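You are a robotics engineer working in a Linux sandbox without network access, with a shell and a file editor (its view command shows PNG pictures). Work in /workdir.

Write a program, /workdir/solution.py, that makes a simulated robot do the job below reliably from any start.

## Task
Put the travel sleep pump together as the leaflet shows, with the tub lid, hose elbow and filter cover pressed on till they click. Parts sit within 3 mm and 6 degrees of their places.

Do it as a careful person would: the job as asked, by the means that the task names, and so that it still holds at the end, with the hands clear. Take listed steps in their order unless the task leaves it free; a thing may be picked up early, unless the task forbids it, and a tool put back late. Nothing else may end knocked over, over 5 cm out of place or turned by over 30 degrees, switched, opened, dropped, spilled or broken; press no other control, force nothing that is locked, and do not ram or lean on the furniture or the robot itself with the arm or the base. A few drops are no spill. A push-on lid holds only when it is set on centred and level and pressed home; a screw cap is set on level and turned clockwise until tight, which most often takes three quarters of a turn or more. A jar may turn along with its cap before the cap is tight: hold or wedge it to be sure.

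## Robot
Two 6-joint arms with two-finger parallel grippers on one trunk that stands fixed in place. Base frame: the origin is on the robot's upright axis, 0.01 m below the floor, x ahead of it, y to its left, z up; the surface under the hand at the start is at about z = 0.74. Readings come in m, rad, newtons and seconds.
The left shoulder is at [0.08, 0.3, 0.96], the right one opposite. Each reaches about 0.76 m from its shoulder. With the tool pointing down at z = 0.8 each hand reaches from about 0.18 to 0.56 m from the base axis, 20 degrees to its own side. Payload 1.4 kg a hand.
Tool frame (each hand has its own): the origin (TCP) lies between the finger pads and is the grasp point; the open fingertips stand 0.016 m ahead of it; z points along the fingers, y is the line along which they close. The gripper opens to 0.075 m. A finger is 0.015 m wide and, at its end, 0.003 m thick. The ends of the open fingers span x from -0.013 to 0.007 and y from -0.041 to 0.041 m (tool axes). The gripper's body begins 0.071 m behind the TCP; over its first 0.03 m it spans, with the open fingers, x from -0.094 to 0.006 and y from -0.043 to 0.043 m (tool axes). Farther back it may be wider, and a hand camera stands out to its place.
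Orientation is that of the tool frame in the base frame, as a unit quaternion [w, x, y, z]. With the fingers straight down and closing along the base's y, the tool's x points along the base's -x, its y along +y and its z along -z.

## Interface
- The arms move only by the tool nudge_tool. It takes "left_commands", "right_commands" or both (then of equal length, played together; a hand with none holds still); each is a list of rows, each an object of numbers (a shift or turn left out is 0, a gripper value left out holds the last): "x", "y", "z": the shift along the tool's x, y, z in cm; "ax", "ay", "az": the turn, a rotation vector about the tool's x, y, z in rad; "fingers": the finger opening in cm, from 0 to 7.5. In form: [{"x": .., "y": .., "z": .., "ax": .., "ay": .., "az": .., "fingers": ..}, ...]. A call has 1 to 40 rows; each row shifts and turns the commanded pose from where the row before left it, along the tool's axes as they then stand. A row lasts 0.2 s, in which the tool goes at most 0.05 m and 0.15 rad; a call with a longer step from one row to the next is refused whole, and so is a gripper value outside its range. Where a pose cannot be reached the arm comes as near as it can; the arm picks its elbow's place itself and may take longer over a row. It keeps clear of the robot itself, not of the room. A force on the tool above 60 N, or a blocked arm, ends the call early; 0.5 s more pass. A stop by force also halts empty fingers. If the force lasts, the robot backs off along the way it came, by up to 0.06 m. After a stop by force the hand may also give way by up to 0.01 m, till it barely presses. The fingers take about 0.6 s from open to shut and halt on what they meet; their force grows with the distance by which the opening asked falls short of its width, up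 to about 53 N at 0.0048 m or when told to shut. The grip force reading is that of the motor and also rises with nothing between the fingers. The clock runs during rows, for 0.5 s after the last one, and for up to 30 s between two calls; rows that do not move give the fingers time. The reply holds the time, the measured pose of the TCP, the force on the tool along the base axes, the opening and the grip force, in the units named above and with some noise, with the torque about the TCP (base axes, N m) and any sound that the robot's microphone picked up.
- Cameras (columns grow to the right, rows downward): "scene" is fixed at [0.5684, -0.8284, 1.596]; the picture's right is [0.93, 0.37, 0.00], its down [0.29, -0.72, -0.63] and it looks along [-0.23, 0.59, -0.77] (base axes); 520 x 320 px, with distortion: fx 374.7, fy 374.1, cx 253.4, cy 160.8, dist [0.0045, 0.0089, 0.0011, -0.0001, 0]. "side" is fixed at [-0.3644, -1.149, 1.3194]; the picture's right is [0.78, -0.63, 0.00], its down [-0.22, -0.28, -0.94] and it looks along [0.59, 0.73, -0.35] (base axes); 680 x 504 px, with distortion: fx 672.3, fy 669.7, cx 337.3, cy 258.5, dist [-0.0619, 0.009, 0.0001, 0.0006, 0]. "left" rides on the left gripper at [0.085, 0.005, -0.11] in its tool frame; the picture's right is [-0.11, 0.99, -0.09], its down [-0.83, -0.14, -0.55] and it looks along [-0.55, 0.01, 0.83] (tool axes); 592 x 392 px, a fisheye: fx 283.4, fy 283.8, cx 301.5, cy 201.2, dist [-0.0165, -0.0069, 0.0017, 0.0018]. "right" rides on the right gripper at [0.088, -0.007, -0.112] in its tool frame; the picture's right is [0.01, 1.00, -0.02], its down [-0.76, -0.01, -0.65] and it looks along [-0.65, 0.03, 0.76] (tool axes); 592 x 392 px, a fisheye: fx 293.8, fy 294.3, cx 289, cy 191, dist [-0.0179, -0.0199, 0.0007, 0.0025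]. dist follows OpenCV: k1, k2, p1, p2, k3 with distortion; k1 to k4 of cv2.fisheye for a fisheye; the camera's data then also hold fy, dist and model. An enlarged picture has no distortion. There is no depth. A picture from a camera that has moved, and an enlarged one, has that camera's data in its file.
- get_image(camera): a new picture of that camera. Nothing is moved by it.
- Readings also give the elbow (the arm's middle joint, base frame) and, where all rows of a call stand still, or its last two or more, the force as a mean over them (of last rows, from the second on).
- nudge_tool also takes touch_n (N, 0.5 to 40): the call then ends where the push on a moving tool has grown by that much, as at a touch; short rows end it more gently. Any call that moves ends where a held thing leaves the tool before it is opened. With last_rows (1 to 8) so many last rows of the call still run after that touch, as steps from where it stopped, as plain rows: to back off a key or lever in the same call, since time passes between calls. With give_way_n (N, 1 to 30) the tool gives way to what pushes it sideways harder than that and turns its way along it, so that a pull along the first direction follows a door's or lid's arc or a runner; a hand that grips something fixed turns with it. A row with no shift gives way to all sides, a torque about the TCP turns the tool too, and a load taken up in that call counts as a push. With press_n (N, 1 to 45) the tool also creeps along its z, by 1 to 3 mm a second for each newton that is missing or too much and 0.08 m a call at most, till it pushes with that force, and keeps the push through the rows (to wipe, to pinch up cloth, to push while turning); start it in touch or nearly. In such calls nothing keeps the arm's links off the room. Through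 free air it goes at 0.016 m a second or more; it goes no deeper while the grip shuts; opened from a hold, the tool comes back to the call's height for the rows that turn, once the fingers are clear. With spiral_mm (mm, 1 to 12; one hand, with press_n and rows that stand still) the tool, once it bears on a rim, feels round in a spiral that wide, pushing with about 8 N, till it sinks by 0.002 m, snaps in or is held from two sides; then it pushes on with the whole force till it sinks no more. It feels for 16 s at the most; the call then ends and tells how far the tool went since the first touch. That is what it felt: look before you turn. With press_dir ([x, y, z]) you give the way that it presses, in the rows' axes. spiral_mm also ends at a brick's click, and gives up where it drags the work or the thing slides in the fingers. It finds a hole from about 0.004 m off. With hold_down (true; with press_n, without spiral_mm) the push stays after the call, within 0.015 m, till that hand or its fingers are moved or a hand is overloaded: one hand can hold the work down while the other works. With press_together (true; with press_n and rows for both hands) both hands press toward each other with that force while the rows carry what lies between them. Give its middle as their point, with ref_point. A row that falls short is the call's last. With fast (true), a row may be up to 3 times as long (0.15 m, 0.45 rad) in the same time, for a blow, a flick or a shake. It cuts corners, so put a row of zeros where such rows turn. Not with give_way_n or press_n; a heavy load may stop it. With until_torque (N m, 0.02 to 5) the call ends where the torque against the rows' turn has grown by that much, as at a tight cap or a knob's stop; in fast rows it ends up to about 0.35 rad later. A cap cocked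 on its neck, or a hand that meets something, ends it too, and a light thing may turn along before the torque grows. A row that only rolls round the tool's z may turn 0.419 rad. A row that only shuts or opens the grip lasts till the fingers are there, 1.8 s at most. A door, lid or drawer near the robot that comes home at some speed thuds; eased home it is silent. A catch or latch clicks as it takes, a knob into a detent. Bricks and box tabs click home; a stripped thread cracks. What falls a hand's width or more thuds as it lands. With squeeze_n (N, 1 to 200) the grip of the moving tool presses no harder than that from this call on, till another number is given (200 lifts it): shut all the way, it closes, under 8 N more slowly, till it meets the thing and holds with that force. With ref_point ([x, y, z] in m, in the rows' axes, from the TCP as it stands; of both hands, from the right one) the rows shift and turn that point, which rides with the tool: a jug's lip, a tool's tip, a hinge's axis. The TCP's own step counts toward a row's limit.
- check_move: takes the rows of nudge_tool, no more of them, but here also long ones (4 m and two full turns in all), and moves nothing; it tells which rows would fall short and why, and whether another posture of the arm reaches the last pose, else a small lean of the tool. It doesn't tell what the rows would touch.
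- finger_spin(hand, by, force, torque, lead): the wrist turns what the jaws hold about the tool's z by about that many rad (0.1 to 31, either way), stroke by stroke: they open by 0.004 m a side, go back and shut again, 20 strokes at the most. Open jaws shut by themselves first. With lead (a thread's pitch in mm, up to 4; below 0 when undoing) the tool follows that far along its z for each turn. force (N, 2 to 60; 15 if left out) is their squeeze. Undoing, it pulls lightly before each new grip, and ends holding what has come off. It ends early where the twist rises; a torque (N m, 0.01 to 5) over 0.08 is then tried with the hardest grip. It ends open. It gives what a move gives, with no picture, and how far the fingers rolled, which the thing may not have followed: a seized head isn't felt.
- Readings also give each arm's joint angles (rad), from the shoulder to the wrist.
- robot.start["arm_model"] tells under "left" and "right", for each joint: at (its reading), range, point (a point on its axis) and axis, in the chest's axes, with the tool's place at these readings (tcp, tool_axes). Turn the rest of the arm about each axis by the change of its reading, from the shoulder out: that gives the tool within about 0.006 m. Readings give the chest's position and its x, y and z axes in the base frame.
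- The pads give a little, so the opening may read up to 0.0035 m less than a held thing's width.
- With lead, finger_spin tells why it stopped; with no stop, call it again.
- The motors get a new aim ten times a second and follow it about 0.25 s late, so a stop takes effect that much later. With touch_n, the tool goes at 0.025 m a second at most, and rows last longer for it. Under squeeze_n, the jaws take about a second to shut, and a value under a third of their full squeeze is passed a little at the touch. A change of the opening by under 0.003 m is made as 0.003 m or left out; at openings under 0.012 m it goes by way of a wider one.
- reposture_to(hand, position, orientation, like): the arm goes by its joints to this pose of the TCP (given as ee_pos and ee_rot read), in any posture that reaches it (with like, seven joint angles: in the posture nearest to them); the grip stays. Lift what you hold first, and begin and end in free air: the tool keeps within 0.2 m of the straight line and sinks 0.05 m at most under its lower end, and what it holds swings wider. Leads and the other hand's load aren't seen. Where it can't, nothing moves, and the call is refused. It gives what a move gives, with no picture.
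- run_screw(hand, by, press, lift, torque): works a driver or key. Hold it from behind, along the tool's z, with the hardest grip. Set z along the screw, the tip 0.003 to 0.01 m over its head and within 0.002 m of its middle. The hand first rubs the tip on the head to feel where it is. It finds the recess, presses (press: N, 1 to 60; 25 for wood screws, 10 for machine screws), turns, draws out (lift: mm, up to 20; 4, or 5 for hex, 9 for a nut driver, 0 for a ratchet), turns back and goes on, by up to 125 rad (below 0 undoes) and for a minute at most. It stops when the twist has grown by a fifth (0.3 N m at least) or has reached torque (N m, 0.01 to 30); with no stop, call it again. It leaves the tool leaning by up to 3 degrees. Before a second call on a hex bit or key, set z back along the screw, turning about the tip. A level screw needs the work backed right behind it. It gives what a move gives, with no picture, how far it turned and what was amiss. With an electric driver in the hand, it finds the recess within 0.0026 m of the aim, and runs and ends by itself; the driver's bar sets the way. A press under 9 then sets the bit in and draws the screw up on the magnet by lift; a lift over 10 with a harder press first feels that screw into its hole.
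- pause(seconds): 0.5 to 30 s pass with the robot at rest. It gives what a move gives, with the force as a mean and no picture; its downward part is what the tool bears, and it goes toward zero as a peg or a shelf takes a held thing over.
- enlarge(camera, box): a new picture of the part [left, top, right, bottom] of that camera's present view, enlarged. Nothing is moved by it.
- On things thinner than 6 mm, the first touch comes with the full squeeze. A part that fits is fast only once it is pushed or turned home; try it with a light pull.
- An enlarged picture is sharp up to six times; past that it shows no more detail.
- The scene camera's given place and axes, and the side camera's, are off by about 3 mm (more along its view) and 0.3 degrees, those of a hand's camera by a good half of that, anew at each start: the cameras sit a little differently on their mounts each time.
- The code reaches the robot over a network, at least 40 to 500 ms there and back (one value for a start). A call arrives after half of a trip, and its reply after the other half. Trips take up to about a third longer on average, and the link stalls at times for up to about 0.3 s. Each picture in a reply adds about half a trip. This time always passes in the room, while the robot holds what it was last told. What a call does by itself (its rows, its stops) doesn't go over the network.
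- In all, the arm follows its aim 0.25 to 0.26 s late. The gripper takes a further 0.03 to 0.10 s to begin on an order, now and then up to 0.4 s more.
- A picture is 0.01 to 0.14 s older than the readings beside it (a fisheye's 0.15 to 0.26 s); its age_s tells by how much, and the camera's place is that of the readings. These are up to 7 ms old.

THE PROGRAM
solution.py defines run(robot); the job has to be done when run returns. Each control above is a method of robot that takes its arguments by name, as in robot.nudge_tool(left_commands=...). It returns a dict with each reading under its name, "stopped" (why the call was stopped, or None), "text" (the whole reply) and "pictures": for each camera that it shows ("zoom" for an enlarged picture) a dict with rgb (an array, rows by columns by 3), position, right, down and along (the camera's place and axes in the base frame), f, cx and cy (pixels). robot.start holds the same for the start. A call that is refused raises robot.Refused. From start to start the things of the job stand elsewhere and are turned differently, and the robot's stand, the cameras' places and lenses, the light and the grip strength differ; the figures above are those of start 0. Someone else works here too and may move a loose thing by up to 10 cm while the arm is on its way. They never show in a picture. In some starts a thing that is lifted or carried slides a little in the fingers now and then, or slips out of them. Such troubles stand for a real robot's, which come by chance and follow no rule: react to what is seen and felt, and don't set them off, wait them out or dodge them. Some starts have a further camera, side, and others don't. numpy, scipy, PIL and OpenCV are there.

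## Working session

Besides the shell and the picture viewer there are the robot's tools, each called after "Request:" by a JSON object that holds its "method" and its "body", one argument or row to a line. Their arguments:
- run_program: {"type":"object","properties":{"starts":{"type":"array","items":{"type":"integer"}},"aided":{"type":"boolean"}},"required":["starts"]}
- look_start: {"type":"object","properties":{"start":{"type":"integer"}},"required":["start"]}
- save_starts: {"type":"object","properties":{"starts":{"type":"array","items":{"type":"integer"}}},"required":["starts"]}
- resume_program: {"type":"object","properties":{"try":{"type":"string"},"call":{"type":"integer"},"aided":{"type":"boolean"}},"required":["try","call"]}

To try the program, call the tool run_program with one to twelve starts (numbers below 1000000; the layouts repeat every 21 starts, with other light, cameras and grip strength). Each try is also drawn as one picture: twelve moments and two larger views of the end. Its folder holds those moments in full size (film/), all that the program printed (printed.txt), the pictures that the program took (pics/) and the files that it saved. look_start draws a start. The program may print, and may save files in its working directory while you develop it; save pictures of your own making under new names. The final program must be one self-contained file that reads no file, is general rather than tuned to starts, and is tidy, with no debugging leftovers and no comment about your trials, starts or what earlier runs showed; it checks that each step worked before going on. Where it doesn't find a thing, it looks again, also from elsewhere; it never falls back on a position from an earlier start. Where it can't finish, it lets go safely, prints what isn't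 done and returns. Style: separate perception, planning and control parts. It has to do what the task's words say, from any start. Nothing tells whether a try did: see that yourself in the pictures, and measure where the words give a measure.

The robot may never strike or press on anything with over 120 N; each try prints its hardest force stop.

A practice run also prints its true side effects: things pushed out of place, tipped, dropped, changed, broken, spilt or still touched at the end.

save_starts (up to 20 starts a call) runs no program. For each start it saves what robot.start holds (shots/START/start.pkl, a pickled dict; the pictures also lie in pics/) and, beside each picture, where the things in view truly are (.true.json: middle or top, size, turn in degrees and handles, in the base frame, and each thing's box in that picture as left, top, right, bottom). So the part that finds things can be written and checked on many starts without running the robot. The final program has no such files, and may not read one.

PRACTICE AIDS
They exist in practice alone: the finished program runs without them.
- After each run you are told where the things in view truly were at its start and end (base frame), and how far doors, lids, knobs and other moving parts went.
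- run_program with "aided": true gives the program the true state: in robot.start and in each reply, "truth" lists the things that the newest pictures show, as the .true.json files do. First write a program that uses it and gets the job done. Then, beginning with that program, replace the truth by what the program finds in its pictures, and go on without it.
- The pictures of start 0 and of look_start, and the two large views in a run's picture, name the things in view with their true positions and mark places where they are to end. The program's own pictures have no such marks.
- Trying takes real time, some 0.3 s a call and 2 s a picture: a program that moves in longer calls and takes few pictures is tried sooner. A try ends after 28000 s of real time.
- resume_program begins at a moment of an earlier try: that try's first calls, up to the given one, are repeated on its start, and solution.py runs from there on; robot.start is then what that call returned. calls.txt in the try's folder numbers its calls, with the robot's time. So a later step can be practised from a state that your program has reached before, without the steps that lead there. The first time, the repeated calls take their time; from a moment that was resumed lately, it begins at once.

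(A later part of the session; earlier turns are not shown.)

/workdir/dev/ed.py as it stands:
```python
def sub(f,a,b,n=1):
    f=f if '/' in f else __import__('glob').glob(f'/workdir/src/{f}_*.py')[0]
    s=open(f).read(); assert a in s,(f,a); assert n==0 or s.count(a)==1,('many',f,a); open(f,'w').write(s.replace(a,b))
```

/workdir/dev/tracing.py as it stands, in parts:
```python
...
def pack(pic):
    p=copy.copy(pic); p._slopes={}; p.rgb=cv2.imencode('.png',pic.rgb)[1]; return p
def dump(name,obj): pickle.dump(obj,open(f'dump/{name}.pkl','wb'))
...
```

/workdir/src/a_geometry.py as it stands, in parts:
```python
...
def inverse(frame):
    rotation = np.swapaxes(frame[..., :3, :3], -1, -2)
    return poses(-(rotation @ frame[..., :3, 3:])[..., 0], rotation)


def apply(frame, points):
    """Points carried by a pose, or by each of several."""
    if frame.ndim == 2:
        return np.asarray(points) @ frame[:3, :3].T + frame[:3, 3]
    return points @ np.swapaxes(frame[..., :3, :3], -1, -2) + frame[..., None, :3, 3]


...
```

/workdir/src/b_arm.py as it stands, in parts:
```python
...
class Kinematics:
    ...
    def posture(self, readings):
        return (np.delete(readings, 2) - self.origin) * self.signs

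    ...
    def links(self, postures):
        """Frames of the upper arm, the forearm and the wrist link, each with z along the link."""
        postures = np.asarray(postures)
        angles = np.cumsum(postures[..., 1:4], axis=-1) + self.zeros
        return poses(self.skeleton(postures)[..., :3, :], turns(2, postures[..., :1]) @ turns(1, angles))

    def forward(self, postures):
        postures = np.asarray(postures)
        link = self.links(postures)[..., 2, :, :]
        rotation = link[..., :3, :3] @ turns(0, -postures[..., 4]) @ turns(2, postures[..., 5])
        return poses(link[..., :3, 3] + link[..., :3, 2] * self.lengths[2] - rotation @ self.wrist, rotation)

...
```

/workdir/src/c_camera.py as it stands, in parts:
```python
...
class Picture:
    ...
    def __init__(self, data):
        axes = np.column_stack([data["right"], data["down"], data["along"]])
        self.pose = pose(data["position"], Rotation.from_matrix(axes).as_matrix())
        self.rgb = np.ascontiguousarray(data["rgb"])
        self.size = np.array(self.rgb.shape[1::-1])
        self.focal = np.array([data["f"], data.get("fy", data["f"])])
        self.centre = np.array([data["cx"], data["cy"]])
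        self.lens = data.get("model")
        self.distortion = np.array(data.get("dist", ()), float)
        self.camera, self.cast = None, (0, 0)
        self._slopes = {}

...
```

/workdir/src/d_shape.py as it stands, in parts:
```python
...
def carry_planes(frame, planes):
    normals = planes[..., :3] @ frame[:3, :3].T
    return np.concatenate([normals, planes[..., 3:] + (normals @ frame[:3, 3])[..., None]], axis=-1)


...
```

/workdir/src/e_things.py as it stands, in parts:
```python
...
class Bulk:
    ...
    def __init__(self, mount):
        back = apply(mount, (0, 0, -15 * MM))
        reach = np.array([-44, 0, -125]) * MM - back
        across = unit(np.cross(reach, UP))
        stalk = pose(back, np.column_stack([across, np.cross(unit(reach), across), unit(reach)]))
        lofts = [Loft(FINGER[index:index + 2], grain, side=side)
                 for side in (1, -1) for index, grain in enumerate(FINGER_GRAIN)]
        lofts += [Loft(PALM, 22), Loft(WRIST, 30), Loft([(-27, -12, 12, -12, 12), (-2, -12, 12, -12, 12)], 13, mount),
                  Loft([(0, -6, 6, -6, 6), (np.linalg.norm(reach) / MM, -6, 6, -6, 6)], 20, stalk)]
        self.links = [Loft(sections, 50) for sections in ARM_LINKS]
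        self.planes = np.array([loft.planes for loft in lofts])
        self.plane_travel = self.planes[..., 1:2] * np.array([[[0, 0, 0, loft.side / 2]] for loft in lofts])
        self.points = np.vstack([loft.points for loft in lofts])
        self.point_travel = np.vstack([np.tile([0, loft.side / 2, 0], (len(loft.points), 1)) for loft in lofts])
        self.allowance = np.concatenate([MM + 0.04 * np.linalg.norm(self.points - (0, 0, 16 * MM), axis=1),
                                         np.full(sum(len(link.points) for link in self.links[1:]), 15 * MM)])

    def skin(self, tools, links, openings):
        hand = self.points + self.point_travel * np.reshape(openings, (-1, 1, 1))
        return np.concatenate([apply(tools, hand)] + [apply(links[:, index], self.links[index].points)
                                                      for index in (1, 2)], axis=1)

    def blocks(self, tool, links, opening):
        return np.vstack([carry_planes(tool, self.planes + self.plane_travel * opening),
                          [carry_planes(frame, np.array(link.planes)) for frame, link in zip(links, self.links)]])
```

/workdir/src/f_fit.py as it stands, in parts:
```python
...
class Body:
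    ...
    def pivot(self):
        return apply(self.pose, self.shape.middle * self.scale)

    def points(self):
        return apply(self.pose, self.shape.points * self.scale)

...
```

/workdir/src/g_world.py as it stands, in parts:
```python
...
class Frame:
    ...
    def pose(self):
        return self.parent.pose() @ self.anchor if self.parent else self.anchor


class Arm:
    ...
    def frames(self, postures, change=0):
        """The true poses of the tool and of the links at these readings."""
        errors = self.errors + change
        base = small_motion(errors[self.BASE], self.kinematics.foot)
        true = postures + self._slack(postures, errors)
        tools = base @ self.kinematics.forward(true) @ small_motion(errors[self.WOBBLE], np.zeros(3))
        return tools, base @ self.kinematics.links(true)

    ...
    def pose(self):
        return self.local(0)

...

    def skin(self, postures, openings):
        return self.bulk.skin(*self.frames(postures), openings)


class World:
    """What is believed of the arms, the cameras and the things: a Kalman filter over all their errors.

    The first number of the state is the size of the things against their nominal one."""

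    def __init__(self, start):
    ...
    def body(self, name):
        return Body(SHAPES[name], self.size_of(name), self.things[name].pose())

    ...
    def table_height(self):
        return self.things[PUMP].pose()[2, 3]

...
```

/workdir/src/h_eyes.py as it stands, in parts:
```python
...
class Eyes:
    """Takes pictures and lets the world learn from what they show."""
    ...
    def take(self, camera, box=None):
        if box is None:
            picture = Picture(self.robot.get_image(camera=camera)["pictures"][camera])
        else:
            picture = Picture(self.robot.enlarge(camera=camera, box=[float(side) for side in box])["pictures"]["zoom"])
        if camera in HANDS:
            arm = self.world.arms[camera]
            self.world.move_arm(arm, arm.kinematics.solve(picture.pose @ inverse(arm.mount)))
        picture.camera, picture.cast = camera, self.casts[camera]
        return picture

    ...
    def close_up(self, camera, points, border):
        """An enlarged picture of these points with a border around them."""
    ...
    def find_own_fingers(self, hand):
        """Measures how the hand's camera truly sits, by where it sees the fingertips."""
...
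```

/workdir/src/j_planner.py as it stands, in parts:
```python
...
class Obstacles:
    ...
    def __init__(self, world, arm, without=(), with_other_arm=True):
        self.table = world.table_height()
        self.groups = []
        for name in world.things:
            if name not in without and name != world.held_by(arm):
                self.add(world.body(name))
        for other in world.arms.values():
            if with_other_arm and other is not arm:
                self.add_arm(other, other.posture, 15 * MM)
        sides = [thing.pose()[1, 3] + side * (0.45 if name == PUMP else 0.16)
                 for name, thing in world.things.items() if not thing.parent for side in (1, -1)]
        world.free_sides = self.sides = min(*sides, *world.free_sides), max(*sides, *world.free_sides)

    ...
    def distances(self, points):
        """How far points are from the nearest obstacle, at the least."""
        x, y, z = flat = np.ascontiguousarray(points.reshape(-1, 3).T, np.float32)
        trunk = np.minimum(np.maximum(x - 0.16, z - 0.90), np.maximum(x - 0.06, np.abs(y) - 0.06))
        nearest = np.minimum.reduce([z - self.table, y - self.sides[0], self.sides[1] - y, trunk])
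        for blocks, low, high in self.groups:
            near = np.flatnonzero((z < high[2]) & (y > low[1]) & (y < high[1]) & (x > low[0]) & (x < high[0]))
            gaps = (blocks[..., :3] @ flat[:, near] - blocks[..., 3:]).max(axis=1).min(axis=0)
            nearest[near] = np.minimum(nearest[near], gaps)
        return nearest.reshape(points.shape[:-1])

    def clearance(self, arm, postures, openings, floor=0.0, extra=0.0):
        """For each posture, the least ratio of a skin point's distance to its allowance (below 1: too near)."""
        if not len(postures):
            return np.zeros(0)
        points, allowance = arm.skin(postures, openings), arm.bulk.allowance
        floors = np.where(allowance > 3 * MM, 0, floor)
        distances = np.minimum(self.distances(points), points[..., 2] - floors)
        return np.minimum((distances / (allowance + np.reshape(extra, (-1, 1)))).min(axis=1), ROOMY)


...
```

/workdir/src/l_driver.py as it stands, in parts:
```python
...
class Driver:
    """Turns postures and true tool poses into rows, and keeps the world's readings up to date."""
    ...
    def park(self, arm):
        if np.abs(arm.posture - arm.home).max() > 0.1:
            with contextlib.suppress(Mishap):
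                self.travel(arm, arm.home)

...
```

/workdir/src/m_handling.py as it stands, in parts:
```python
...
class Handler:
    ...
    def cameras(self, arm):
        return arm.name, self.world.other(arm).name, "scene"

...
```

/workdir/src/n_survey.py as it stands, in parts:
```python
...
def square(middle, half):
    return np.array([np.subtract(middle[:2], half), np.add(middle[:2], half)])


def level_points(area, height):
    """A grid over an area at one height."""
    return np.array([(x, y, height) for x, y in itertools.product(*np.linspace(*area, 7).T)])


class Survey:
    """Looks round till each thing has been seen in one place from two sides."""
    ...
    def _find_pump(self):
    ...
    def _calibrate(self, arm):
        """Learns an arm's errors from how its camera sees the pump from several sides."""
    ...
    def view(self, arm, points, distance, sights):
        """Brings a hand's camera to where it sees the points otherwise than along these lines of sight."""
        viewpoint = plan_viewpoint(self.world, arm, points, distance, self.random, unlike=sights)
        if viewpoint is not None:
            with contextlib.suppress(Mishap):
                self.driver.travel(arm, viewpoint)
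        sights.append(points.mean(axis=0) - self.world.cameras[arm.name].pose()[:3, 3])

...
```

```bash
cd /workdir && cat src/l_driver.py src/m_handling.py; cat dev/tracing.py dev/run_survey.py dev/seeded.py dev/seed.py dev/plan1.py dev/ed.py dev/self1.py dev/viz.py dev/mont.py dev/truthlib.py
```

```text
from k_paths import *  # build: drop

# ======================================================================================
# Control: moving the arms, handling one part, and the job as a whole.
# ======================================================================================

STIFFNESS = np.array([350, 400, 330, 28, 28, 28])   # of the joints, N m / rad


class Mishap(Exception):
    """A step did not work; the job looks again and tries anew."""


class Driver:
    """Turns postures and true tool poses into rows, and keeps the world's readings up to date."""

    def __init__(self, robot, world, random):
        self.robot, self.world, self.random = robot, world, random
        self.aims = {arm: arm.read_tool(robot.start) for arm in world.arms.values()}
        self.reply = robot.start
        self.clicks = 0

    def _note(self, reply):
        self.reply = reply
        self.clicks += any(sound in reply["text"] for sound in ("click", "snap"))
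        for arm in self.world.arms.values():
            self.world.move_arm(arm, arm.kinematics.solve(arm.read_tool(reply)))
            arm.opening = reply[arm.name + "_opening"]

    def _send(self, arm, rows, **options):
        self._note(self.robot.nudge_tool(**{arm.name + "_commands": rows}, **options))
        reason = self.reply["stopped"] or ("out of reach" in self.reply["text"] and "a move fell short")
        if reason:
            for each in self.world.arms.values():
                self.rest(each)
            raise Mishap(reason)

    def rest(self, arm):
        """Aims the arm at where it is. Rows count from the aim, which a stop or a grip may shift unseen."""
        self.aims[arm] = arm.read_tool(self.reply)
        position, orientation, like = (list(self.reply[arm.name + key]) for key in ("_ee_pos", "_ee_rot", "_joint angles"))
        with contextlib.suppress(self.robot.Refused):
            self._note(self.robot.reposture_to(hand=arm.name, position=position, orientation=orientation, like=like))

    def force(self, arm):
        return np.array(self.reply[arm.name + "_wrist_force"])

    def follow(self, arm, postures, pace=1.0):
        """Goes from the present aim through the postures, easing off at both ends."""
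        kinematics = arm.kinematics
        dense = fill_in([kinematics.solve(self.aims[arm]), *postures], 0.01)
        tools = kinematics.forward(dense)
        steps = inverse(tools[:-1]) @ tools[1:]
        efforts = np.maximum(np.linalg.norm(steps[:, :3, 3], axis=1) / 0.03,
                             np.linalg.norm(turn_vector(steps[:, :3, :3]), axis=1) / 0.13) / pace
        progress = np.append(0, np.cumsum(efforts + 1e-9))
        count = math.ceil(progress[-1]) + (3 if progress[-1] > 1.5 else 0)
        speeds = np.minimum(np.minimum(np.arange(count), np.arange(count)[::-1]) + 1, 4)
        marks = np.cumsum(speeds) / speeds.sum() * progress[-1]
        rows = []
        for tool in kinematics.forward(np.column_stack([np.interp(marks, progress, joint) for joint in dense.T])):
            step = inverse(self.aims[arm]) @ tool
            numbers = [*step[:3, 3] * 100, *turn_vector(step[:3, :3])]
            rows.append(dict(zip(("x", "y", "z", "ax", "ay", "az"), map(float, numbers))))
            self.aims[arm] = tool
        rows.append({})
        for first in range(0, len(rows), 40):
            self._send(arm, rows[first:first + 40])

    def set_fingers(self, arm, opening, squeeze=None):
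        options = {"squeeze_n": squeeze} if squeeze else {}
        self._send(arm, [{"fingers": float(min(opening, WIDEST) * 100)}, {}, {}], **options)

    @staticmethod
    def posture_for(arm, tool):
        posture, margin = arm.solve(tool)
        if margin < -0.06 or np.any(posture != np.clip(posture, *arm.kinematics.limits.T)):
            raise Mishap("a pose is out of the %s arm's reach" % arm.name)
        return posture

    def travel(self, arm, posture):
        waypoints = plan_path(self.world, arm, posture, self.random)
        if waypoints is None:
            raise Mishap("no way is free for the %s arm" % arm.name)
        self.follow(arm, waypoints[1:], 0.8 if self.world.held_by(arm) else 1.0)

    def park(self, arm):
        if np.abs(arm.posture - arm.home).max() > 0.1:
            with contextlib.suppress(Mishap):
                self.travel(arm, arm.home)

    def move(self, arm, tool, pace=0.25):
        """A short straight move of the tool."""
        start = arm.pose()
        shares = np.linspace(0, 1, 2 + int(gap(start, tool)[0] / (15 * MM)))[1:]
        self.follow(arm, [self.posture_for(arm, blend(start, tool, share)) for share in shares], pace)

    def settle(self, arm, tool, tolerance=0.8 * MM, tries=5):
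        """Moves through free air till the readings show the tool at the pose."""
        for attempt in range(tries):
            # The arm corrects itself only in calls that move, hence the slight rise and fall.
            self.move(arm, shifted(tool, 0.15 * MM * (-1) ** attempt * UP))
            miss = (arm.pose()[:3, 3] - tool[:3, 3]) * (1, 1, 0.6)
            if np.linalg.norm(miss) < tolerance and gap(arm.pose(), tool)[1] < tolerance / (55 * MM):
                return
            if self.force(arm)[2] > 10:
                raise Mishap("the %s hand met something" % arm.name)

    def rise(self, arm, height):
        """Goes straight up, or as nearly so as the arm's reach allows."""
        self.follow(arm, [raised(arm, arm.posture, share * height) for share in (0.25, 0.5, 1)], 0.35)

    def push_down(self, arm, tool, force):
        """Bends the soft joints against what the fingertips rest on, so that they push straight down with that force."""
        posture = self.posture_for(arm, tool)
        bends = arm.kinematics.levers(posture, TIP_CORNERS[1]) @ (-force * UP) / STIFFNESS
        self.follow(arm, [np.clip(posture + bends, *arm.kinematics.limits.T)], 0.15)
from l_driver import *  # build: drop

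NUDGED = spread([5 * MM, 5 * MM, 1.5 * MM], [1.5 * DEG, 1.5 * DEG, 5 * DEG])     # what may befall a loose thing
PUMP_NUDGED = spread([2 * MM, 2 * MM, 0], [0, 0, 1 * DEG])
SLIPPED = spread([2.5 * MM, 0.5 * MM, 2.5 * MM], [1.5 * DEG, 4 * DEG, 1.5 * DEG])  # and a held one, in tool axes
LET_GO = spread([1.5 * MM, 1.5 * MM, 3 * MM], 2.5 * DEG)


class Handler:
    """Takes, carries, seats and presses single parts."""

    def __init__(self, world, eyes, driver, random):
        self.world, self.eyes, self.driver, self.random = world, eyes, driver, random

    def cameras(self, arm):
        return arm.name, self.world.other(arm).name, "scene"

    def confirm(self, name, doubt, cameras):
        """Makes sure that a thing still is where it was, give or take the doubt."""
        self.world.loosen(name, doubt)
        if self.eyes.look_at(name, cameras) is False:
            raise Mishap("the %s is not where it was" % name)

    def stand_by(self, arm, tools, body):
        """Gets the other arm out of the way of these tool poses, to where it can watch the body."""
        postures = [self.driver.posture_for(arm, tool) for tool in tools]
        above = [raised(arm, posture, 0.1) for posture in postures]
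        busy = [*fill_in([arm.posture, *above], 0.4), *postures]
        sight = body.pivot() - (tools[-1] @ arm.mount)[:3, 3]
        viewpoint = plan_viewpoint(self.world, self.world.other(arm), apply(body.pose, body.shape.points * body.scale),
                                   0.3, self.random, busy, [sight])
        if viewpoint is not None:
            self.driver.travel(self.world.other(arm), viewpoint)

    def pick(self, part, leg):
        arm, world, driver = leg.arm, self.world, self.driver

        def grasp(height):
            return shifted(world.body(part.name).pose @ leg.grasp, height * UP)

        self.stand_by(arm, [grasp(0), leg.end.body.pose @ leg.grasp], leg.end.body)
        driver.set_fingers(arm, WIDEST)
        driver.travel(arm, driver.posture_for(arm, grasp(HOVER)))
        for height in (HOVER / 2, 0):
            self.confirm(part.name, NUDGED if height else NUDGED / 9, (arm.name, "scene"))
            distance, angle = gap(world.body(part.name).pose, leg.start.body.pose)
            if distance > 6 * MM or angle > 7 * DEG:
                raise Mishap("the %s lies otherwise than was planned for" % part.name)
            if height:
                driver.set_fingers(arm, wide_opening(leg.width))
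            driver.settle(arm, grasp(height + 4 * MM), 1.5 * MM)
        driver.settle(arm, grasp(0))
        if gap(arm.pose(), grasp(0))[0] > 3 * MM:
            raise Mishap("the fingers did not get to the %s" % part.name)
        driver.set_fingers(arm, 0, part.squeeze)
        if not leg.width - 4 * MM < arm.opening < leg.width + 3 * MM:
            raise Mishap("the fingers closed to %.1f mm on the %s" % (arm.opening / MM, part.name))
        in_hand = inverse(arm.pose()) @ world.body(part.name).pose @ leg.grasp
        in_hand = pose(in_hand[:3, 3] * (1, 0, 1), turn(turn_vector(in_hand[:3, :3]) * (0, 1, 0))) @ inverse(leg.grasp)
        world.put(part.name, arm.pose() @ in_hand, SLIPPED / 9, arm)
        driver.rise(arm, HOVER)
        self.confirm(part.name, SLIPPED, (arm.name, "scene"))

    def place(self, part, leg):
        arm, world, driver = leg.arm, self.world, self.driver
        lead = part.lead * world.scale if leg.end.seat else 3 * MM

        def goal():
            return world.nearest_seat(part, leg.end.body.pose) if leg.end.seat else leg.end.body.pose

        def tool(height):
            return shifted(goal(), height * UP) @ inverse(world.things[part.name].anchor)

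        def look(share):
            if leg.end.seat:
                self.confirm(PUMP, PUMP_NUDGED * share, self.cameras(arm))
            self.confirm(part.name, SLIPPED * share, self.cameras(arm))

        driver.travel(arm, driver.posture_for(arm, tool(lead + 20 * MM)))
        look(1)
        for attempt in range(4):
            driver.settle(arm, tool(lead + 5 * MM), 1.2 * MM)
            look(0.3 if attempt else 0.05)
            driver.settle(arm, tool(lead + 2.5 * MM), 0.6 * MM)
            height = self.lower(part, arm, goal(), tool, leg.short - (0 if leg.end.seat else 6 * MM))
            if not leg.end.seat or height < max(leg.short + 1.5 * MM, lead - 5 * MM) or part.clicks and height < lead:
                break
            driver.move(arm, tool(lead + 5 * MM))
        else:
            raise Mishap("the %s does not go into its guides" % part.name)
        self.let_go(part, arm, leg.width, world.things[PUMP] if leg.end.seat else None)

    def lower(self, part, arm, goal, tool, bottom):
        """Lowers the held part step by step till it is down or bears on something; gives its height over the goal."""
        def height():
            return self.world.body(part.name).pose[2, 3] - goal[2, 3]

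        aim = height()
        while height() > bottom + 0.3 * MM and height() - aim < 4 * MM:
            aim = max(aim - 3 * MM, min(bottom - 0.7 * MM, aim - 1 * MM))
            self.driver.move(arm, tool(aim), 0.08)
        return height()

    def let_go(self, part, arm, width, parent):
        frame = self.world.body(part.name).pose
        self.driver.rest(arm)
        self.world.put(part.name, frame, LET_GO, parent)
        self.driver.set_fingers(arm, loose_opening(width))
        self.driver.rise(arm, HOVER)

    def push(self, part, spot, opening, force):
        """Pushes down on a spot of a seated part with the fingertips, till it clicks or the force is reached."""
        world, driver = self.world, self.driver

        def place():
            return apply(world.body(part.name).pose, spot * world.scale)

        plan = plan_push(world, part.name, place(), opening, self.random)
        if plan is None:
            raise Mishap("no hand can push on the %s" % part.name)
        arm, rotation = plan
        self.stand_by(arm, [tool_on_spot(rotation, place())], world.body(part.name))
        driver.set_fingers(arm, 50 * MM)
        driver.travel(arm, driver.posture_for(arm, tool_on_spot(rotation, place() + 25 * MM * UP)))
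        self.confirm(PUMP, PUMP_NUDGED, (arm.name,))
        driver.set_fingers(arm, opening, 20)
        driver.settle(arm, tool_on_spot(rotation, place() + 3 * MM * UP), MM)
        clicks = driver.clicks
        asked = 0
        while driver.clicks == clicks and asked < 1.5 * force and driver.force(arm)[2] < force:
            asked += min(force / 2, 6)
            driver.push_down(arm, tool_on_spot(rotation, place() - asked * 0.08 * MM * UP), asked)
        driver.move(arm, tool_on_spot(rotation, place() + 2 * MM * UP), 0.15)
        driver.rise(arm, 30 * MM)
        return driver.clicks > clicks
"""dev-only tracing: logs fits and calls, saves overlays"""
import sys,os; sys.path[:0]=['/workdir/src','/workdir/dev']
import h_eyes,l_driver
from n_survey import *
import i_search,time,pickle,copy
from viz import draw
np.set_printoptions(precision=1,suppress=True,linewidth=200)
LOG=open('trace.txt','w',buffering=1); os.makedirs('ov',exist_ok=True); N=[0,0]; LAST={}
def log(*a): print(*a,file=LOG)
def v6(v): return '[%.1f %.1f %.1f|%.1f %.1f %.1f]'%(*(v[:3]*1e3),*(v[3:]/DEG))
def rel(a,b): d=inverse(a)@b; return v6(np.r_[d[:3,3],turn_vector(d[:3,:3])])
_l=Eyes._learn
def _learn(self,fit,*a): LAST['fit']=fit; LAST['doubt']=a[0]; return _l(self,fit,*a)
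Eyes._learn=_learn
_m=Eyes.measure
def measure(self,picture,name,*a,**k):
    cam=self.world.cameras[picture.camera].pose(); bl=self.blocks(name)
    b=self.world.body(name); ok=_m(self,picture,name,*a,**k); f=LAST['fit']; N[0]+=1
    if not ok or f.support<.65 or name=='water tub': dump(f'f{N[0]}',(pack(picture),name,b.scale,b.pose,bl,LAST['doubt'],f.support))
    log(f'  fit{N[0]} {picture.camera} {name} sup {f.support:.2f} shown {f.shown:.2f} {v6(f.vector)}', '' if ok else 'REJECT')
    keep=picture.pose; picture.pose=cam
    cv2.imwrite(f'ov/{N[0]}.jpg',draw(picture,[f.body],bl,300,f'{N[0]} {picture.camera} {f.support:.2f}')); picture.pose=keep
    return ok
Eyes.measure=measure
_s=Driver._note
def _note(self,r):
        _s(self,r); f=sys._getframe(1); arm=f.f_locals['arm']; who=[]
        while f and len(who)<2:
            if f.f_code.co_name not in('follow','move','_send'): who.append(f.f_code.co_name)
            f=f.f_back
        t=arm.read_tool(r); w=self.world; held=w.held_by(arm); extra=''
        if held and PUMP in w.things:
            p=next(p for p in PARTS if p.name==held); B=w.body(held).pose; S=w.nearest_seat(p,B)
            if gap(S,B)[0]<.1: extra='seat'+rel(S,B)
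        snd=[l for l in r['text'].split('\n') if not l.startswith(('left_','right_','chest','clock')) and 'joints allow' not in l]
        log(f"t{r['clock']:.0f} {arm.name[0]} {'<'.join(who)} z{(arm.pose()[2,3]-(w.table_height() if PUMP in w.things else 0))*1e3:.1f}",'e(%.0f %.0f %.0f)'%tuple((t[:3,3]-self.aims[arm][:3,3])*1e3),'F(%.0f %.0f %.0f)'%tuple(self.force(arm)),f"o{arm.opening*1e3:.1f}",extra,*snd)
Driver._note=_note

os.makedirs('dump',exist_ok=True)
def pack(pic):
    p=copy.copy(pic); p._slopes={}; p.rgb=cv2.imencode('.png',pic.rgb)[1]; return p
def dump(name,obj): pickle.dump(obj,open(f'dump/{name}.pkl','wb'))
_b=Finder._best_fit
def _best_fit(self,picture,name,frames,area,*a):
    t=time.process_time(); f=_b(self,picture,name,frames,area,*a)
    log(f'  search{N[1]} {picture.camera} {name} n{len(frames)} {time.process_time()-t:.1f}s',f and f'sup {f.support:.2f} shown {f.shown:.2f} col {colour_share(picture,f):.2f} at {(f.body.pivot()*1e3).round().astype(int)}')
    return f
Finder._best_fit=_best_fit
for nm in('find','find_pump'):
    def wrap_(self,picture,*a,_f=getattr(Finder,nm),nm=nm):
        N[1]+=1; dump(f's{N[1]}',(nm,self.world,pack(picture),a)); return _f(self,picture,*a)
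    setattr(Finder,nm,wrap_)
from tracing import *
from seed import truthd,SC,boards
def compare(w,s):
    T=truthd(s); out=[]; off=np.array([0,0,w.body(PUMP).pivot()[2]-T[PUMP]['centre'][2]])
    for n in [PUMP]+[p.name for p in PARTS]:
        if n not in w.things: out.append(f'MISSING {n}'); continue
        b=w.body(n); d=np.linalg.norm(b.pivot()-off-T[n]['centre'])*1e3; tilt=math.acos(np.clip(b.pose[2,2],-1,1))/DEG; dy=wrap(2*(heading_of(b.pose)-T[n]['yaw']*DEG))/2/DEG*(T[n]['tilt']<45)
        if d>7 or abs(tilt-T[n]['tilt'])>2.5 or abs(dy)>2.5: out.append(f'{n} d{d:.0f} tilt{tilt:.0f}/{T[n]["tilt"]} yaw{dy:.0f}')
    for t in boards(s):
        n='tub board' if t['size'][2]/SC[s%21]>.02 else 'filter board'
        if n not in w.things: out.append(f'MISSING {n}'); continue
        b=w.body(n); d=np.linalg.norm(b.pivot()[:2]-t['centre'][:2])*1e3; dy=wrap(heading_of(b.pose)-t['yaw']*DEG)/DEG
        if d>7 or abs(dy)>2: out.append(f'{n} d{d:.0f} yaw{dy:.0f}')
    if LEAFLET not in w.things: out.append('no leaflet')
    return 'scale %+.3f'%(w.scale-SC[s%21]),sorted(set(out))
def run(robot):
    s=int(os.getcwd().split('start')[-1].split('_')[0])
    rnd=np.random.default_rng(0); w=World(robot.start); e=Eyes(robot,w); d=Driver(robot,w,rnd)
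    try: Survey(w,e,d,rnd).begin()
    finally: dump('world',w)
    print(*compare(w,s),'cpu %.0f'%time.process_time())
    if s%21 in(0,1):
        a=w.arms['right']; d.park(a); d.park(w.arms['left']); k=a.kinematics; R=[]
        while len(R)<350:
            q=rnd.uniform(*k.limits.T); T=k.forward(q)
            if k.margin(q)<.03 or T[2,2]>.2 or T[0,3]<.12 or not .74<T[2,3]<1.2 or abs(q[0])>1.6 or np.abs(k.solve(T)-q).max()>1e-3: continue
            P=k.forward(np.linspace(k.solve(d.aims[a]),q,7)); S=inverse(P[:-1])@P[1:]
            r=robot.check_move(right_commands=[dict(zip(("x","y","z","ax","ay","az"),map(float,[*x[:3,3]*100,*turn_vector(x[:3,:3])]))) for x in S])
            R.append((q,r['text']))
        dump('self',(w,R))
from tracing import *
from seed import truthd,candidates,put_boards,SC
import traceback
def setup(robot):
    t0={t['name']:t for t in robot.start['truth']}; c=np.array(t0['travel sleep pump']['centre'])
    s=min(range(21),key=lambda s:np.linalg.norm(truthd(s)[PUMP]['centre']-c)); T=truthd(s); T.update(t0)
    rnd=np.random.default_rng(0); w=World(robot.start); e=Eyes(robot,w); d=Driver(robot,w,rnd); H=Handler(w,e,d,rnd)
    for h in HANDS: log('fingers',e.find_own_fingers(h),rel(w.arms[h].mount,w.cameras[h].anchor))
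    w.scale=SC[s]; w.covariance[0,0]=.01**2
    w.put(PUMP,candidates(PUMP,T[PUMP],w.scale)[0],spread([.002,.002,.002],[1e-3,1e-3,.02])); put_boards(w,s)
    for p in PARTS: w.put(p.name,candidates(p.name,T[p.name],w.scale)[0],spread(.002,.03+T[p.name]['tilt']%45*DEG))
    e.look_at(PUMP,['scene','side'])
    P=apply(w.body(PUMP).pose,SHAPES[PUMP].points)
    for h in HANDS:
        a=w.arms[h]; un=[]; home=a.posture
        for i in range(3):
            d.travel(a,plan_viewpoint(w,a,P,.3,rnd,unlike=un)); e.look_at(PUMP,[h]); un.append(P.mean(0)-w.cameras[h].pose()[:3,3])
        for n in T:
            if n in w.things and T[n]['tilt']>45 and (T[n]['centre'][1]>0)==(h=='left'):
                Q=apply(w.body(n).pose,SHAPES[n].points); d.travel(a,plan_viewpoint(w,a,Q,.22,rnd)); pic=e.close_up(h,Q,.025); pic.pose=w.cameras[h].pose()
                fs=[Fit([(pic,Body(SHAPES[n],w.scale,c),e.blocks(n))],spread([.005,.005,.002],[.05,.05,.1])) for c in candidates(n,T[n],w.scale)]
                f=max(fs,key=lambda f:f.support); log(n,[round(f.support,2) for f in fs]); w.put(n,f.body.pose,spread(.003,.05)); e.measure(pic,n)
        d.travel(a,home); log(h,'errors',a.errors*1e3)
    log('scale',w.scale,SC[s])
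    return w,e,d,H,rnd
def run(robot,names=None):
    w,e,d,H,rnd=setup(robot)
    def say(*a): print(*a); log('##',*a)
    def state(p,arm):
        w.loosen(p.name,LET_GO); w.loosen(PUMP,PUMP_NUDGED); e.look_at(PUMP,H.cameras(arm)); ok=e.look_at(p.name,H.cameras(arm)); B=w.body(p.name).pose; say('  seat error',p.name,ok,rel(w.nearest_seat(p,B),B))
    for p in PARTS:
        if names and not any(n in p.name for n in names): continue
        for attempt in range(4):
            try:
                legs=Router(w,p,rnd).legs()
                if not legs: say('no route',p.name); break
                l=legs[0]; say(p.name,len(legs),l.arm.name,'w%.1f short %.1f cost %.1f'%(l.width*1e3,l.short*1e3,l.cost),'tcp',l.grasp[:3,3]*1e3,'z',l.grasp[:3,2]*10)
                H.pick(p,l); H.place(p,l)
                if l.end.seat:
                    state(p,l.arm)
                    if p.clicks: say('click',H.push(p,*p.pushes[0],45)); d.set_fingers(l.arm,.07); state(p,l.arm)
                    break
                H.confirm(p.name,LET_GO,H.cameras(l.arm))
            except Mishap as m:
                say('MISHAP',m)
                if w.held_by(l.arm): H.let_go(p,l.arm,l.width,None); break
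                d.set_fingers(l.arm,wide_opening(l.width)); d.rise(l.arm,.04)
import sys,pickle,time; sys.path[:0]=['/workdir/src','/workdir/dev']
from j_planner import *
from truthlib import truth
import json,glob
np.set_printoptions(precision=3,suppress=True,linewidth=200)
SC=[1.0349,.9852,.9803,1.0143,.9443,.9889,.9549,.9258,1.015,.9454,.9247,.9247,.9658,1.005,1.0503,.9306,1.031,.9258,1.049,.9399,.9961]
def boards(s):
    B={}
    for k in(s%21,s%21+21):
      for f in glob.glob(f'/workdir/shots/{k}/pics/*.true.json'):
        for t in json.load(open(f))['things']:
            if t['name']=='parts board': B[tuple(t['centre'])]=t
    return list(B.values())
def candidates(name,t,sc):
    sh=SHAPES[name]; Z=turns(2,t['yaw']*DEG)
    if t['tilt']<45: Rs=[Z]
    else: Rs=[turns(2,(t['yaw']+a)*DEG)@r for r,h,st in next(p for p in PARTS if p.name==name).rests if abs(r[2,2])<.5 and st>.12 for a in range(0,360,90)]
    return [pose(t['centre']-R@sh.middle*sc,R) for R in Rs]
def truthd(s):
    T=truth(s); T[PUMP]=T.pop('travel sleep pump'); return T
def put_boards(w,s):
    for b in boards(s): w.put('tub board' if b['size'][2]/SC[s%21]>.02 else 'filter board',level_pose((*b['centre'][:2],b['foot_top_z'][0]),b['yaw']*DEG),spread(.002,[.001,.001,.02]))
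from seed import *
def tilt(T): return math.degrees(math.acos(min(1,-T[2,2])))*(1 if T[2,0]<0 else -1)
for s in map(int,sys.argv[1:]):
    w=World(pickle.load(open(f'shots/{s}/start.pkl','rb'))); w.scale=SC[s]; T=truthd(s); put_boards(w,s)
    for n in [PUMP]+[p.name for p in PARTS]: w.put(n,candidates(n,T[n],w.scale)[0],spread(.001,.01))
    out=[];t0=time.time()
    for p in PARTS:
        L=Router(w,p,np.random.default_rng(0)).legs()
        if len(L)!=1 or L[0].cost>4: out.append(p.name.replace(' filter','').split()[-1][:4]+' '+'+'.join(f'{l.arm.name[0].upper()}{l.width*1e3:.0f}({tilt(l.start.body.pose@l.grasp):.0f}'+(f',{tilt(l.end.body.pose@l.grasp):.0f}' if T[p.name]['tilt']>45 else '')+f'){l.cost:.1f}' for l in L))
        w.put(p.name,w.seats(p)[0],spread(.001,.01),w.things[PUMP])
    print(s,'|'.join(out),'%.0fs'%(time.time()-t0),flush=True)
def sub(f,a,b,n=1):
    f=f if '/' in f else __import__('glob').glob(f'/workdir/src/{f}_*.py')[0]
    s=open(f).read(); assert a in s,(f,a); assert n==0 or s.count(a)==1,('many',f,a); open(f,'w').write(s.replace(a,b))
from seed import *
import re,collections
R=[]
for s in(0,1):
    w,r=pickle.load(open(f'runs/017_start{s}/dump/self.pkl','rb')); R+=[(w,q,t) for q,t in r]
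print(collections.Counter(re.sub(r'[-0-9.]+(, [0-9]+)*','N',t)[:230] for _,_,t in R).most_common(6))
import sys; sys.path.insert(0,'/workdir/src')
from f_fit import *
from mont import mont
NB=np.zeros((0,6,4))
def draw(pic,bodies,blocks=NB,n=900,txt=None,gamma=.7):
    im=np.ascontiguousarray((255*(pic.rgb[...,::-1]/255.)**gamma).astype(np.uint8))
    for b,col in zip(bodies,itertools.cycle([(0,0,255),(0,255,0),(255,0,255),(0,255,255),(255,128,0)])):
        c=Contour(pic,b,np.vstack([blocks]+[o.blocks() for o in bodies if o is not b]),n)
        for p in c.pixels: cv2.circle(im,(int(p[0]*16),int(p[1]*16)),10,col,-1,cv2.LINE_AA,4)
    if txt: cv2.putText(im,txt,(5,22),0,.7,(0,255,255),2)
    return im
import sys,cv2,numpy as np
def mont(ims,cols,out=None,scale=1):
    ims=[cv2.imread(i) if isinstance(i,str) else i for i in ims]
    h=max(i.shape[0] for i in ims);w=max(i.shape[1] for i in ims)
    ims=[cv2.copyMakeBorder(i,0,h-i.shape[0],0,w-i.shape[1],cv2.BORDER_CONSTANT) for i in ims]
    while len(ims)%cols: ims.append(ims[0]*0)
    m=np.vstack([np.hstack(ims[i:i+cols]) for i in range(0,len(ims),cols)])
    if scale!=1:m=cv2.resize(m,None,fx=scale,fy=scale,interpolation=cv2.INTER_CUBIC if scale>1 else cv2.INTER_AREA)
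    if out: cv2.imwrite(out,m)
    return m
if __name__=='__main__':
    mont(sys.argv[4:],int(sys.argv[2]),sys.argv[1],float(sys.argv[3]))
import json,glob
def truth(s):
    d={}
    for f in glob.glob(f'/workdir/shots/{s%21}/pics/*.true.json'):
        for t in json.load(open(f))['things']: d[t['name']]=t
    return d
```

```bash
cd /workdir && export OPENBLAS_NUM_THREADS=1 && python dev/mont.py view/m.png 3 1 shots/0/pics/000_scene.png shots/1/pics/000_scene.png shots/9/pics/000_scene.png shots/15/pics/000_scene.png shots/17/pics/000_scene.png shots/7/pics/000_scene.png && cd /workdir && PYTHONPATH=dev python dev/self1.py
```

```text
Traceback (most recent call last):
  File "/workdir/dev/self1.py", line 1, in <module>
    from seed import *
  File "/workdir/dev/seed.py", line 2, in <module>
    from j_planner import *
  File "/workdir/src/j_planner.py", line 1, in <module>
    from i_search import *  # build: drop
    ^^^^^^^^^^^^^^^^^^^^^^
  File "/workdir/src/i_search.py", line 1, in <module>
    from h_eyes import *  # build: drop
    ^^^^^^^^^^^^^^^^^^^^
  File "/workdir/src/h_eyes.py", line 1, in <module>
    from g_world import *  # build: drop
    ^^^^^^^^^^^^^^^^^^^^^
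  File "/workdir/src/g_world.py", line 1, in <module>
    from f_fit import *  # build: drop
    ^^^^^^^^^^^^^^^^^^^
  File "/workdir/src/f_fit.py", line 1, in <module>
    from e_things import *  # build: drop
    ^^^^^^^^^^^^^^^^^^^^^^
  File "/workdir/src/e_things.py", line 1, in <module>
    from d_shape import *  # build: drop
    ^^^^^^^^^^^^^^^^^^^^^
  File "/workdir/src/d_shape.py", line 1, in <module>
    from c_camera import *  # build: drop
    ^^^^^^^^^^^^^^^^^^^^^^
  File "/workdir/src/c_camera.py", line 1, in <module>
    from b_arm import *  # build: drop
    ^^^^^^^^^^^^^^^^^^^
  File "/workdir/src/b_arm.py", line 1, in <module>
    from a_geometry import *  # build: drop
    ^^^^^^^^^^^^^^^^^^^^^^^^
  File "/workdir/src/a_geometry.py", line 5, in <module>
    import cv2
ModuleNotFoundError: No module named 'cv2'
```

View /workdir/view/m.png

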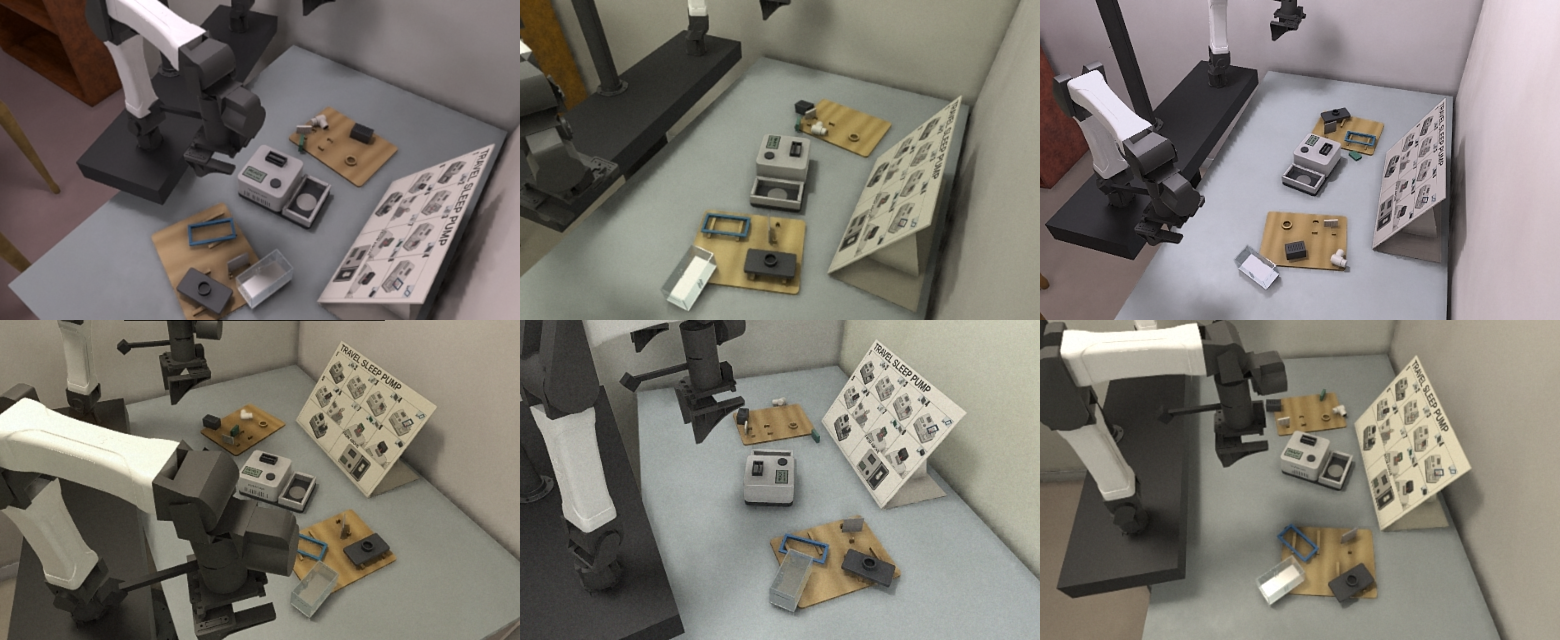

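```bash
cd /workdir && export OPENBLAS_NUM_THREADS=1 && python dev/self1.py; cat > dev/self2.py <<'E'
from seed import *
import re
R=[]
for s in(0,1):
    w,r=pickle.load(open(f'runs/017_start{s}/dump/self.pkl','rb')); R+=[(w,q,t) for q,t in r]
for w,q,t in [x for x in R if 'body' in x[2]][:6]: print(q,t[:400])
E
python dev/self2.py
```

```text
[('every row is in reach', 559), ("right hand would fall short: row N (row N: the arm would meet the robot's body; short by N m and N rad; no clear posture reaches the last pose from here)", 64), ("right hand would fall short: row N (row N: the arm would meet the robot's body; short by N m and N rad; no clear posture reaches the last pose from here; it does with the tool turned by [NN, N] rad about the base axes)", 38), ("right hand would fall short: row N (row N: the arm would meet the robot's body; short by N m and N rad; no clear posture reaches the last pose from here; it does with the tool turned by [NNN] rad about the base axes)", 21), ('right hand would fall short: row N (row N: the arm would meet the other arm; short by N m and N rad; no clear posture reaches the last pose from here)', 4), ("right hand would fall short: row N (row N: the arm would meet the robot's body; short by N m and N rad; no clear posture reaches the last pose from here; it does with the tool turned by [N, N, N] rad about the base axes)", 4)]
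[ 1.008  0.81   2.994 -0.964 -1.293 -0.711] right hand would fall short: row 5, 6 (row 5: the arm would meet the robot's body; short by 0.005 m and 0.052 rad; no clear posture reaches the last pose from here; it does with the tool turned by [-0.017, 0.227, -0.471] rad about the base axes)
[ 0.557  0.765  2.355  0.885 -0.626  2.017] right hand would fall short: row 6 (row 6: the arm would meet the robot's body; short by 0.029 m and 0.244 rad; no clear posture reaches the last pose from here; it does with the tool turned by [0.14, 0.244, -0.436] rad about the base axes)
[-0.75   0.726  2.356  1.069  0.903 -1.483] right hand would fall short: row 5, 6 (row 5: the arm would meet the robot's body; short by 0.017 m and 0.105 rad; no clear posture reaches the last pose from here)
[ 0.272  1.022  2.52   1.304 -1.277  1.422] right hand would fall short: row 4, 5, 6 (row 4: the arm would meet the robot's body; short by 0.024 m and 0.244 rad; no clear posture reaches the last pose from here)
[ 0.552  1.118  2.843  0.909 -1.412  1.845] right hand would fall short: row 3, 4, 5, 6 (row 3: the arm would meet the robot's body; short by 0.005 m and 0.035 rad; no clear posture reaches the last pose from here)
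[ 0.287  0.509  2.789  1.325 -1.43  -0.494] right hand would fall short: row 6 (row 6: the arm would meet the robot's body; short by 0.009 m and 0.209 rad; no clear posture reaches the last pose from here; it does with the tool turned by [0.087, 0.017, -0.244] rad about the base axes)
```

```bash
cd /workdir && export OPENBLAS_NUM_THREADS=1 && cat > dev/self2.py <<'E'
from seed import *
R=[]
for s in(0,1):
    w,r=pickle.load(open(f'runs/017_start{s}/dump/self.pkl','rb')); R+=[(w,q,t) for q,t in r if 'other arm' not in t]
F=[]
for w,q,t in R:
    a=w.arms['right']; k=a.kinematics; T=k.forward(q); L=k.links(q); b=a.bulk
    P=apply(T,b.points+b.point_travel*WIDEST)
    f=[]
    for i in range(3):
        pl=carry_planes(L[i],np.array(b.links[i].planes)); d=(pl[:,:3]@P.T-pl[:,3:]).max(0); f.append(d.min()); 
        if i==1: w1=b.points[d.argmin()]
    x,y,z=P.T
    f.append(np.minimum(np.maximum(x - 0.16, z - 0.90), np.maximum(x - 0.06, np.abs(y) - 0.06)).min())
    f.append(np.maximum(np.linalg.norm((P-k.foot)[:,:2],axis=1)-.05,z-k.foot[2]-.04).min())
    F.append([*f,'body' in t,*w1])
F=np.array(F); bad=F[:,5]>0; Q=np.array([q for _,q,_ in R])
for i,n in enumerate(['upper','fore','wrist','trunk','foot']): print(n,'ok pct',np.percentile(F[~bad,i],[0,1,3,10,50])*1e3,'bad',np.percentile(F[bad,i],[10,50,90])*1e3)
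print(k.limits, k.lengths,k.wrist)
m=np.minimum.reduce([F[:,0],F[:,1],F[:,3],F[:,4]])
for th in(0,.005,.01,.015,.02,.025,.03,.04): print(th,'ok lost',(m[~bad]<th).sum(),'bad missed',(m[bad]>=th).sum())
for i in np.flatnonzero(bad&(m>.02))[:30]: print(Q[i],(F[i,:5]*1e3).round(),F[i,6:]*1e3,R[i][2][29:50])
E
python dev/self2.py
```

```text
upper ok pct [-12.018   1.954  15.088  51.206 153.445] bad [-17.788  32.283 119.161]
fore ok pct [-18.439 -13.826 -11.765  -7.609   1.489] bad [-7.745 -0.072  7.408]
wrist ok pct [-34.207 -33.935 -33.672 -33.092 -31.112] bad [-32.915 -30.784 -27.878]
trunk ok pct [-122.606  -84.37   -34.959   -0.872  116.563] bad [-103.173  -41.353   10.021]
foot ok pct [ -0.574   8.448  21.444  62.659 231.393] bad [-40.639   3.681 101.518]
[[-2.583  3.019]
 [-1.536  2.059]
 [ 0.035  3.054]
 [-1.536  1.536]
 [-1.536  1.536]
 [-2.059  2.059]] [0.264 0.252 0.074] [-0.044  0.    -0.166]
0 ok lost 265 bad missed 1
0.005 ok lost 403 bad missed 0
0.01 ok lost 504 bad missed 0
0.015 ok lost 548 bad missed 0
0.02 ok lost 553 bad missed 0
0.025 ok lost 559 bad missed 0
0.03 ok lost 559 bad missed 0
0.04 ok lost 559 bad missed 0
```

```bash
cd /workdir && export OPENBLAS_NUM_THREADS=1 && cat >> dev/self2.py <<'E'
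print('---- only above trunk model')
sel=F[:,3]>0.0
m=np.minimum(F[:,0],F[:,4])
print(sel.sum(),(sel&bad).sum())
for th in(0,.005,.01,.015,.02,.025,.03,.04): print(th,'ok lost',(m[~bad&sel]<th).sum(),'bad missed',(m[bad&sel]>=th).sum())
for i in np.flatnonzero(sel&bad&(m>.01))[:30]: print(Q[i],(F[i,:5]*1e3).round(),F[i,6:]*1e3,R[i][2][29:50])
E
python dev/self2.py | sed -n '/----/,$p'
```

```text
---- only above trunk model
517 16
0 ok lost 5 bad missed 1
0.005 ok lost 9 bad missed 1
0.01 ok lost 14 bad missed 0
0.015 ok lost 16 bad missed 0
0.02 ok lost 19 bad missed 0
0.025 ok lost 24 bad missed 0
0.03 ok lost 27 bad missed 0
0.04 ok lost 38 bad missed 0
```

```bash
cd /workdir && export OPENBLAS_NUM_THREADS=1 && mkdir -p bak/c3 && cp src/*.py bak/c3/ && cat > /tmp/e1.py <<'E'
import sys; sys.path.insert(0,'/workdir/dev')
from ed import sub
sub('j','''        trunk = np.minimum(np.maximum(x - 0.16, z - 0.90), np.maximum(x - 0.06, np.abs(y) - 0.06))
        nearest = np.minimum.reduce([z - self.table, y - self.sides[0], self.sides[1] - y, trunk])
''','''        beam, post = np.maximum(x - 0.16, z - 0.90), np.maximum(x - 0.06, np.abs(y) - 0.06)
        shoulders = np.maximum(np.hypot(x - self.shoulder[0], np.abs(y) - self.shoulder[1]), z - self.shoulder[2]) - 0.055
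        nearest = np.minimum.reduce([z - self.table, y - self.sides[0], self.sides[1] - y, beam, post, shoulders])
''')
sub('j','''        self.table = world.table_height()
        self.groups = []
''','''        self.table, self.shoulder = world.table_height(), np.abs(arm.kinematics.foot)
        self.groups = []
''')
sub('j','''        distances = np.minimum(self.distances(points), points[..., 2] - floors)
''','''        distances = np.minimum(self.distances(points), points[..., 2] - floors)
        distances[:, 0] = np.minimum(distances[:, 0], arm.room_to_itself(postures))
''')
sub('g','''    def skin(self, postures, openings):
        return self.bulk.skin(*self.frames(postures), openings)
''','''    def skin(self, postures, openings):
        return self.bulk.skin(*self.frames(postures), openings)

    def room_to_itself(self, postures):
        """How much nearer the hand may come to its own upper arm."""
        tools = inverse(self.kinematics.links(postures)[:, 0]) @ self.kinematics.forward(postures)
        planes = np.array(self.bulk.links[0].planes)
        return (apply(tools, self.bulk.outermost) @ planes[:, :3].T - planes[:, 3]).max(axis=2).min(axis=1) - 10 * MM
''')
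sub('e','''        self.allowance = np.concatenate(''','''        spread_out = self.points + self.point_travel * WIDEST
        self.outermost = spread_out[spatial.ConvexHull(spread_out).vertices]
        self.allowance = np.concatenate(''')
sub('h','''        picture.camera, picture.cast = camera, self.casts[camera]
''','''        picture.camera, picture.cast, picture.pose = camera, self.casts[camera], self.world.cameras[camera].pose()
        picture.screens = np.vstack([arm.blocks() for arm in self.world.arms.values()])
''')
sub('c','''        self.camera, self.cast = None, (0, 0)
''','''        self.camera, self.cast, self.screens = None, (0, 0), None
''')
E
python /tmp/e1.py && cat > dev/run_album.py <<'E'
from tracing import *
def run(robot):
    rnd=np.random.default_rng(0); w=World(robot.start); e=Eyes(robot,w); d=Driver(robot,w,rnd); S=Survey(w,e,d,rnd)
    for hand in HANDS: e.find_own_fingers(hand)
    S._find_pump()
    for a in w.arms.values(): S._calibrate(a)
    m=w.body(PUMP).pivot(); album=[]; z=w.table_height()
    def snap(cam,area): album.append((pack(e.close_up(cam,level_points(area,z+.02),.03)),area))
    la=square((0.75,m[1]),(0.2,0.3))
    for c in('scene',*HANDS): snap(c,la)
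    for side,a in zip((1,-1),w.arms.values()):
        spot=((m[0]+.53)/2,m[1]+side*.27); area=square(spot,.22); sights=[]
        snap('scene',area)
        for i in range(3):
            S.view(a,level_points(square(spot,.16),z),.38,sights); snap(a.name,area)
        snap('scene',area)
        if 'side' in e.lenses: snap('side',area)
        d.park(a)
    dump('album',(w,album)); print(len(album),'cpu %.0f'%time.process_time())
E
cat > solution.py <<'E'
import sys; sys.path[:0]=['/workdir/src','/workdir/dev']
from run_album import run
E
python - <<'E'
import sys; sys.path[:0]=['/workdir/src','/workdir/dev']
from seed import *
w=World(pickle.load(open('shots/0/start.pkl','rb'))); a=w.arms['right']; print(len(a.bulk.outermost),len(a.bulk.points),a.room_to_itself(a.posture[None]))
E
```

```text
26 804 [0.051]
```

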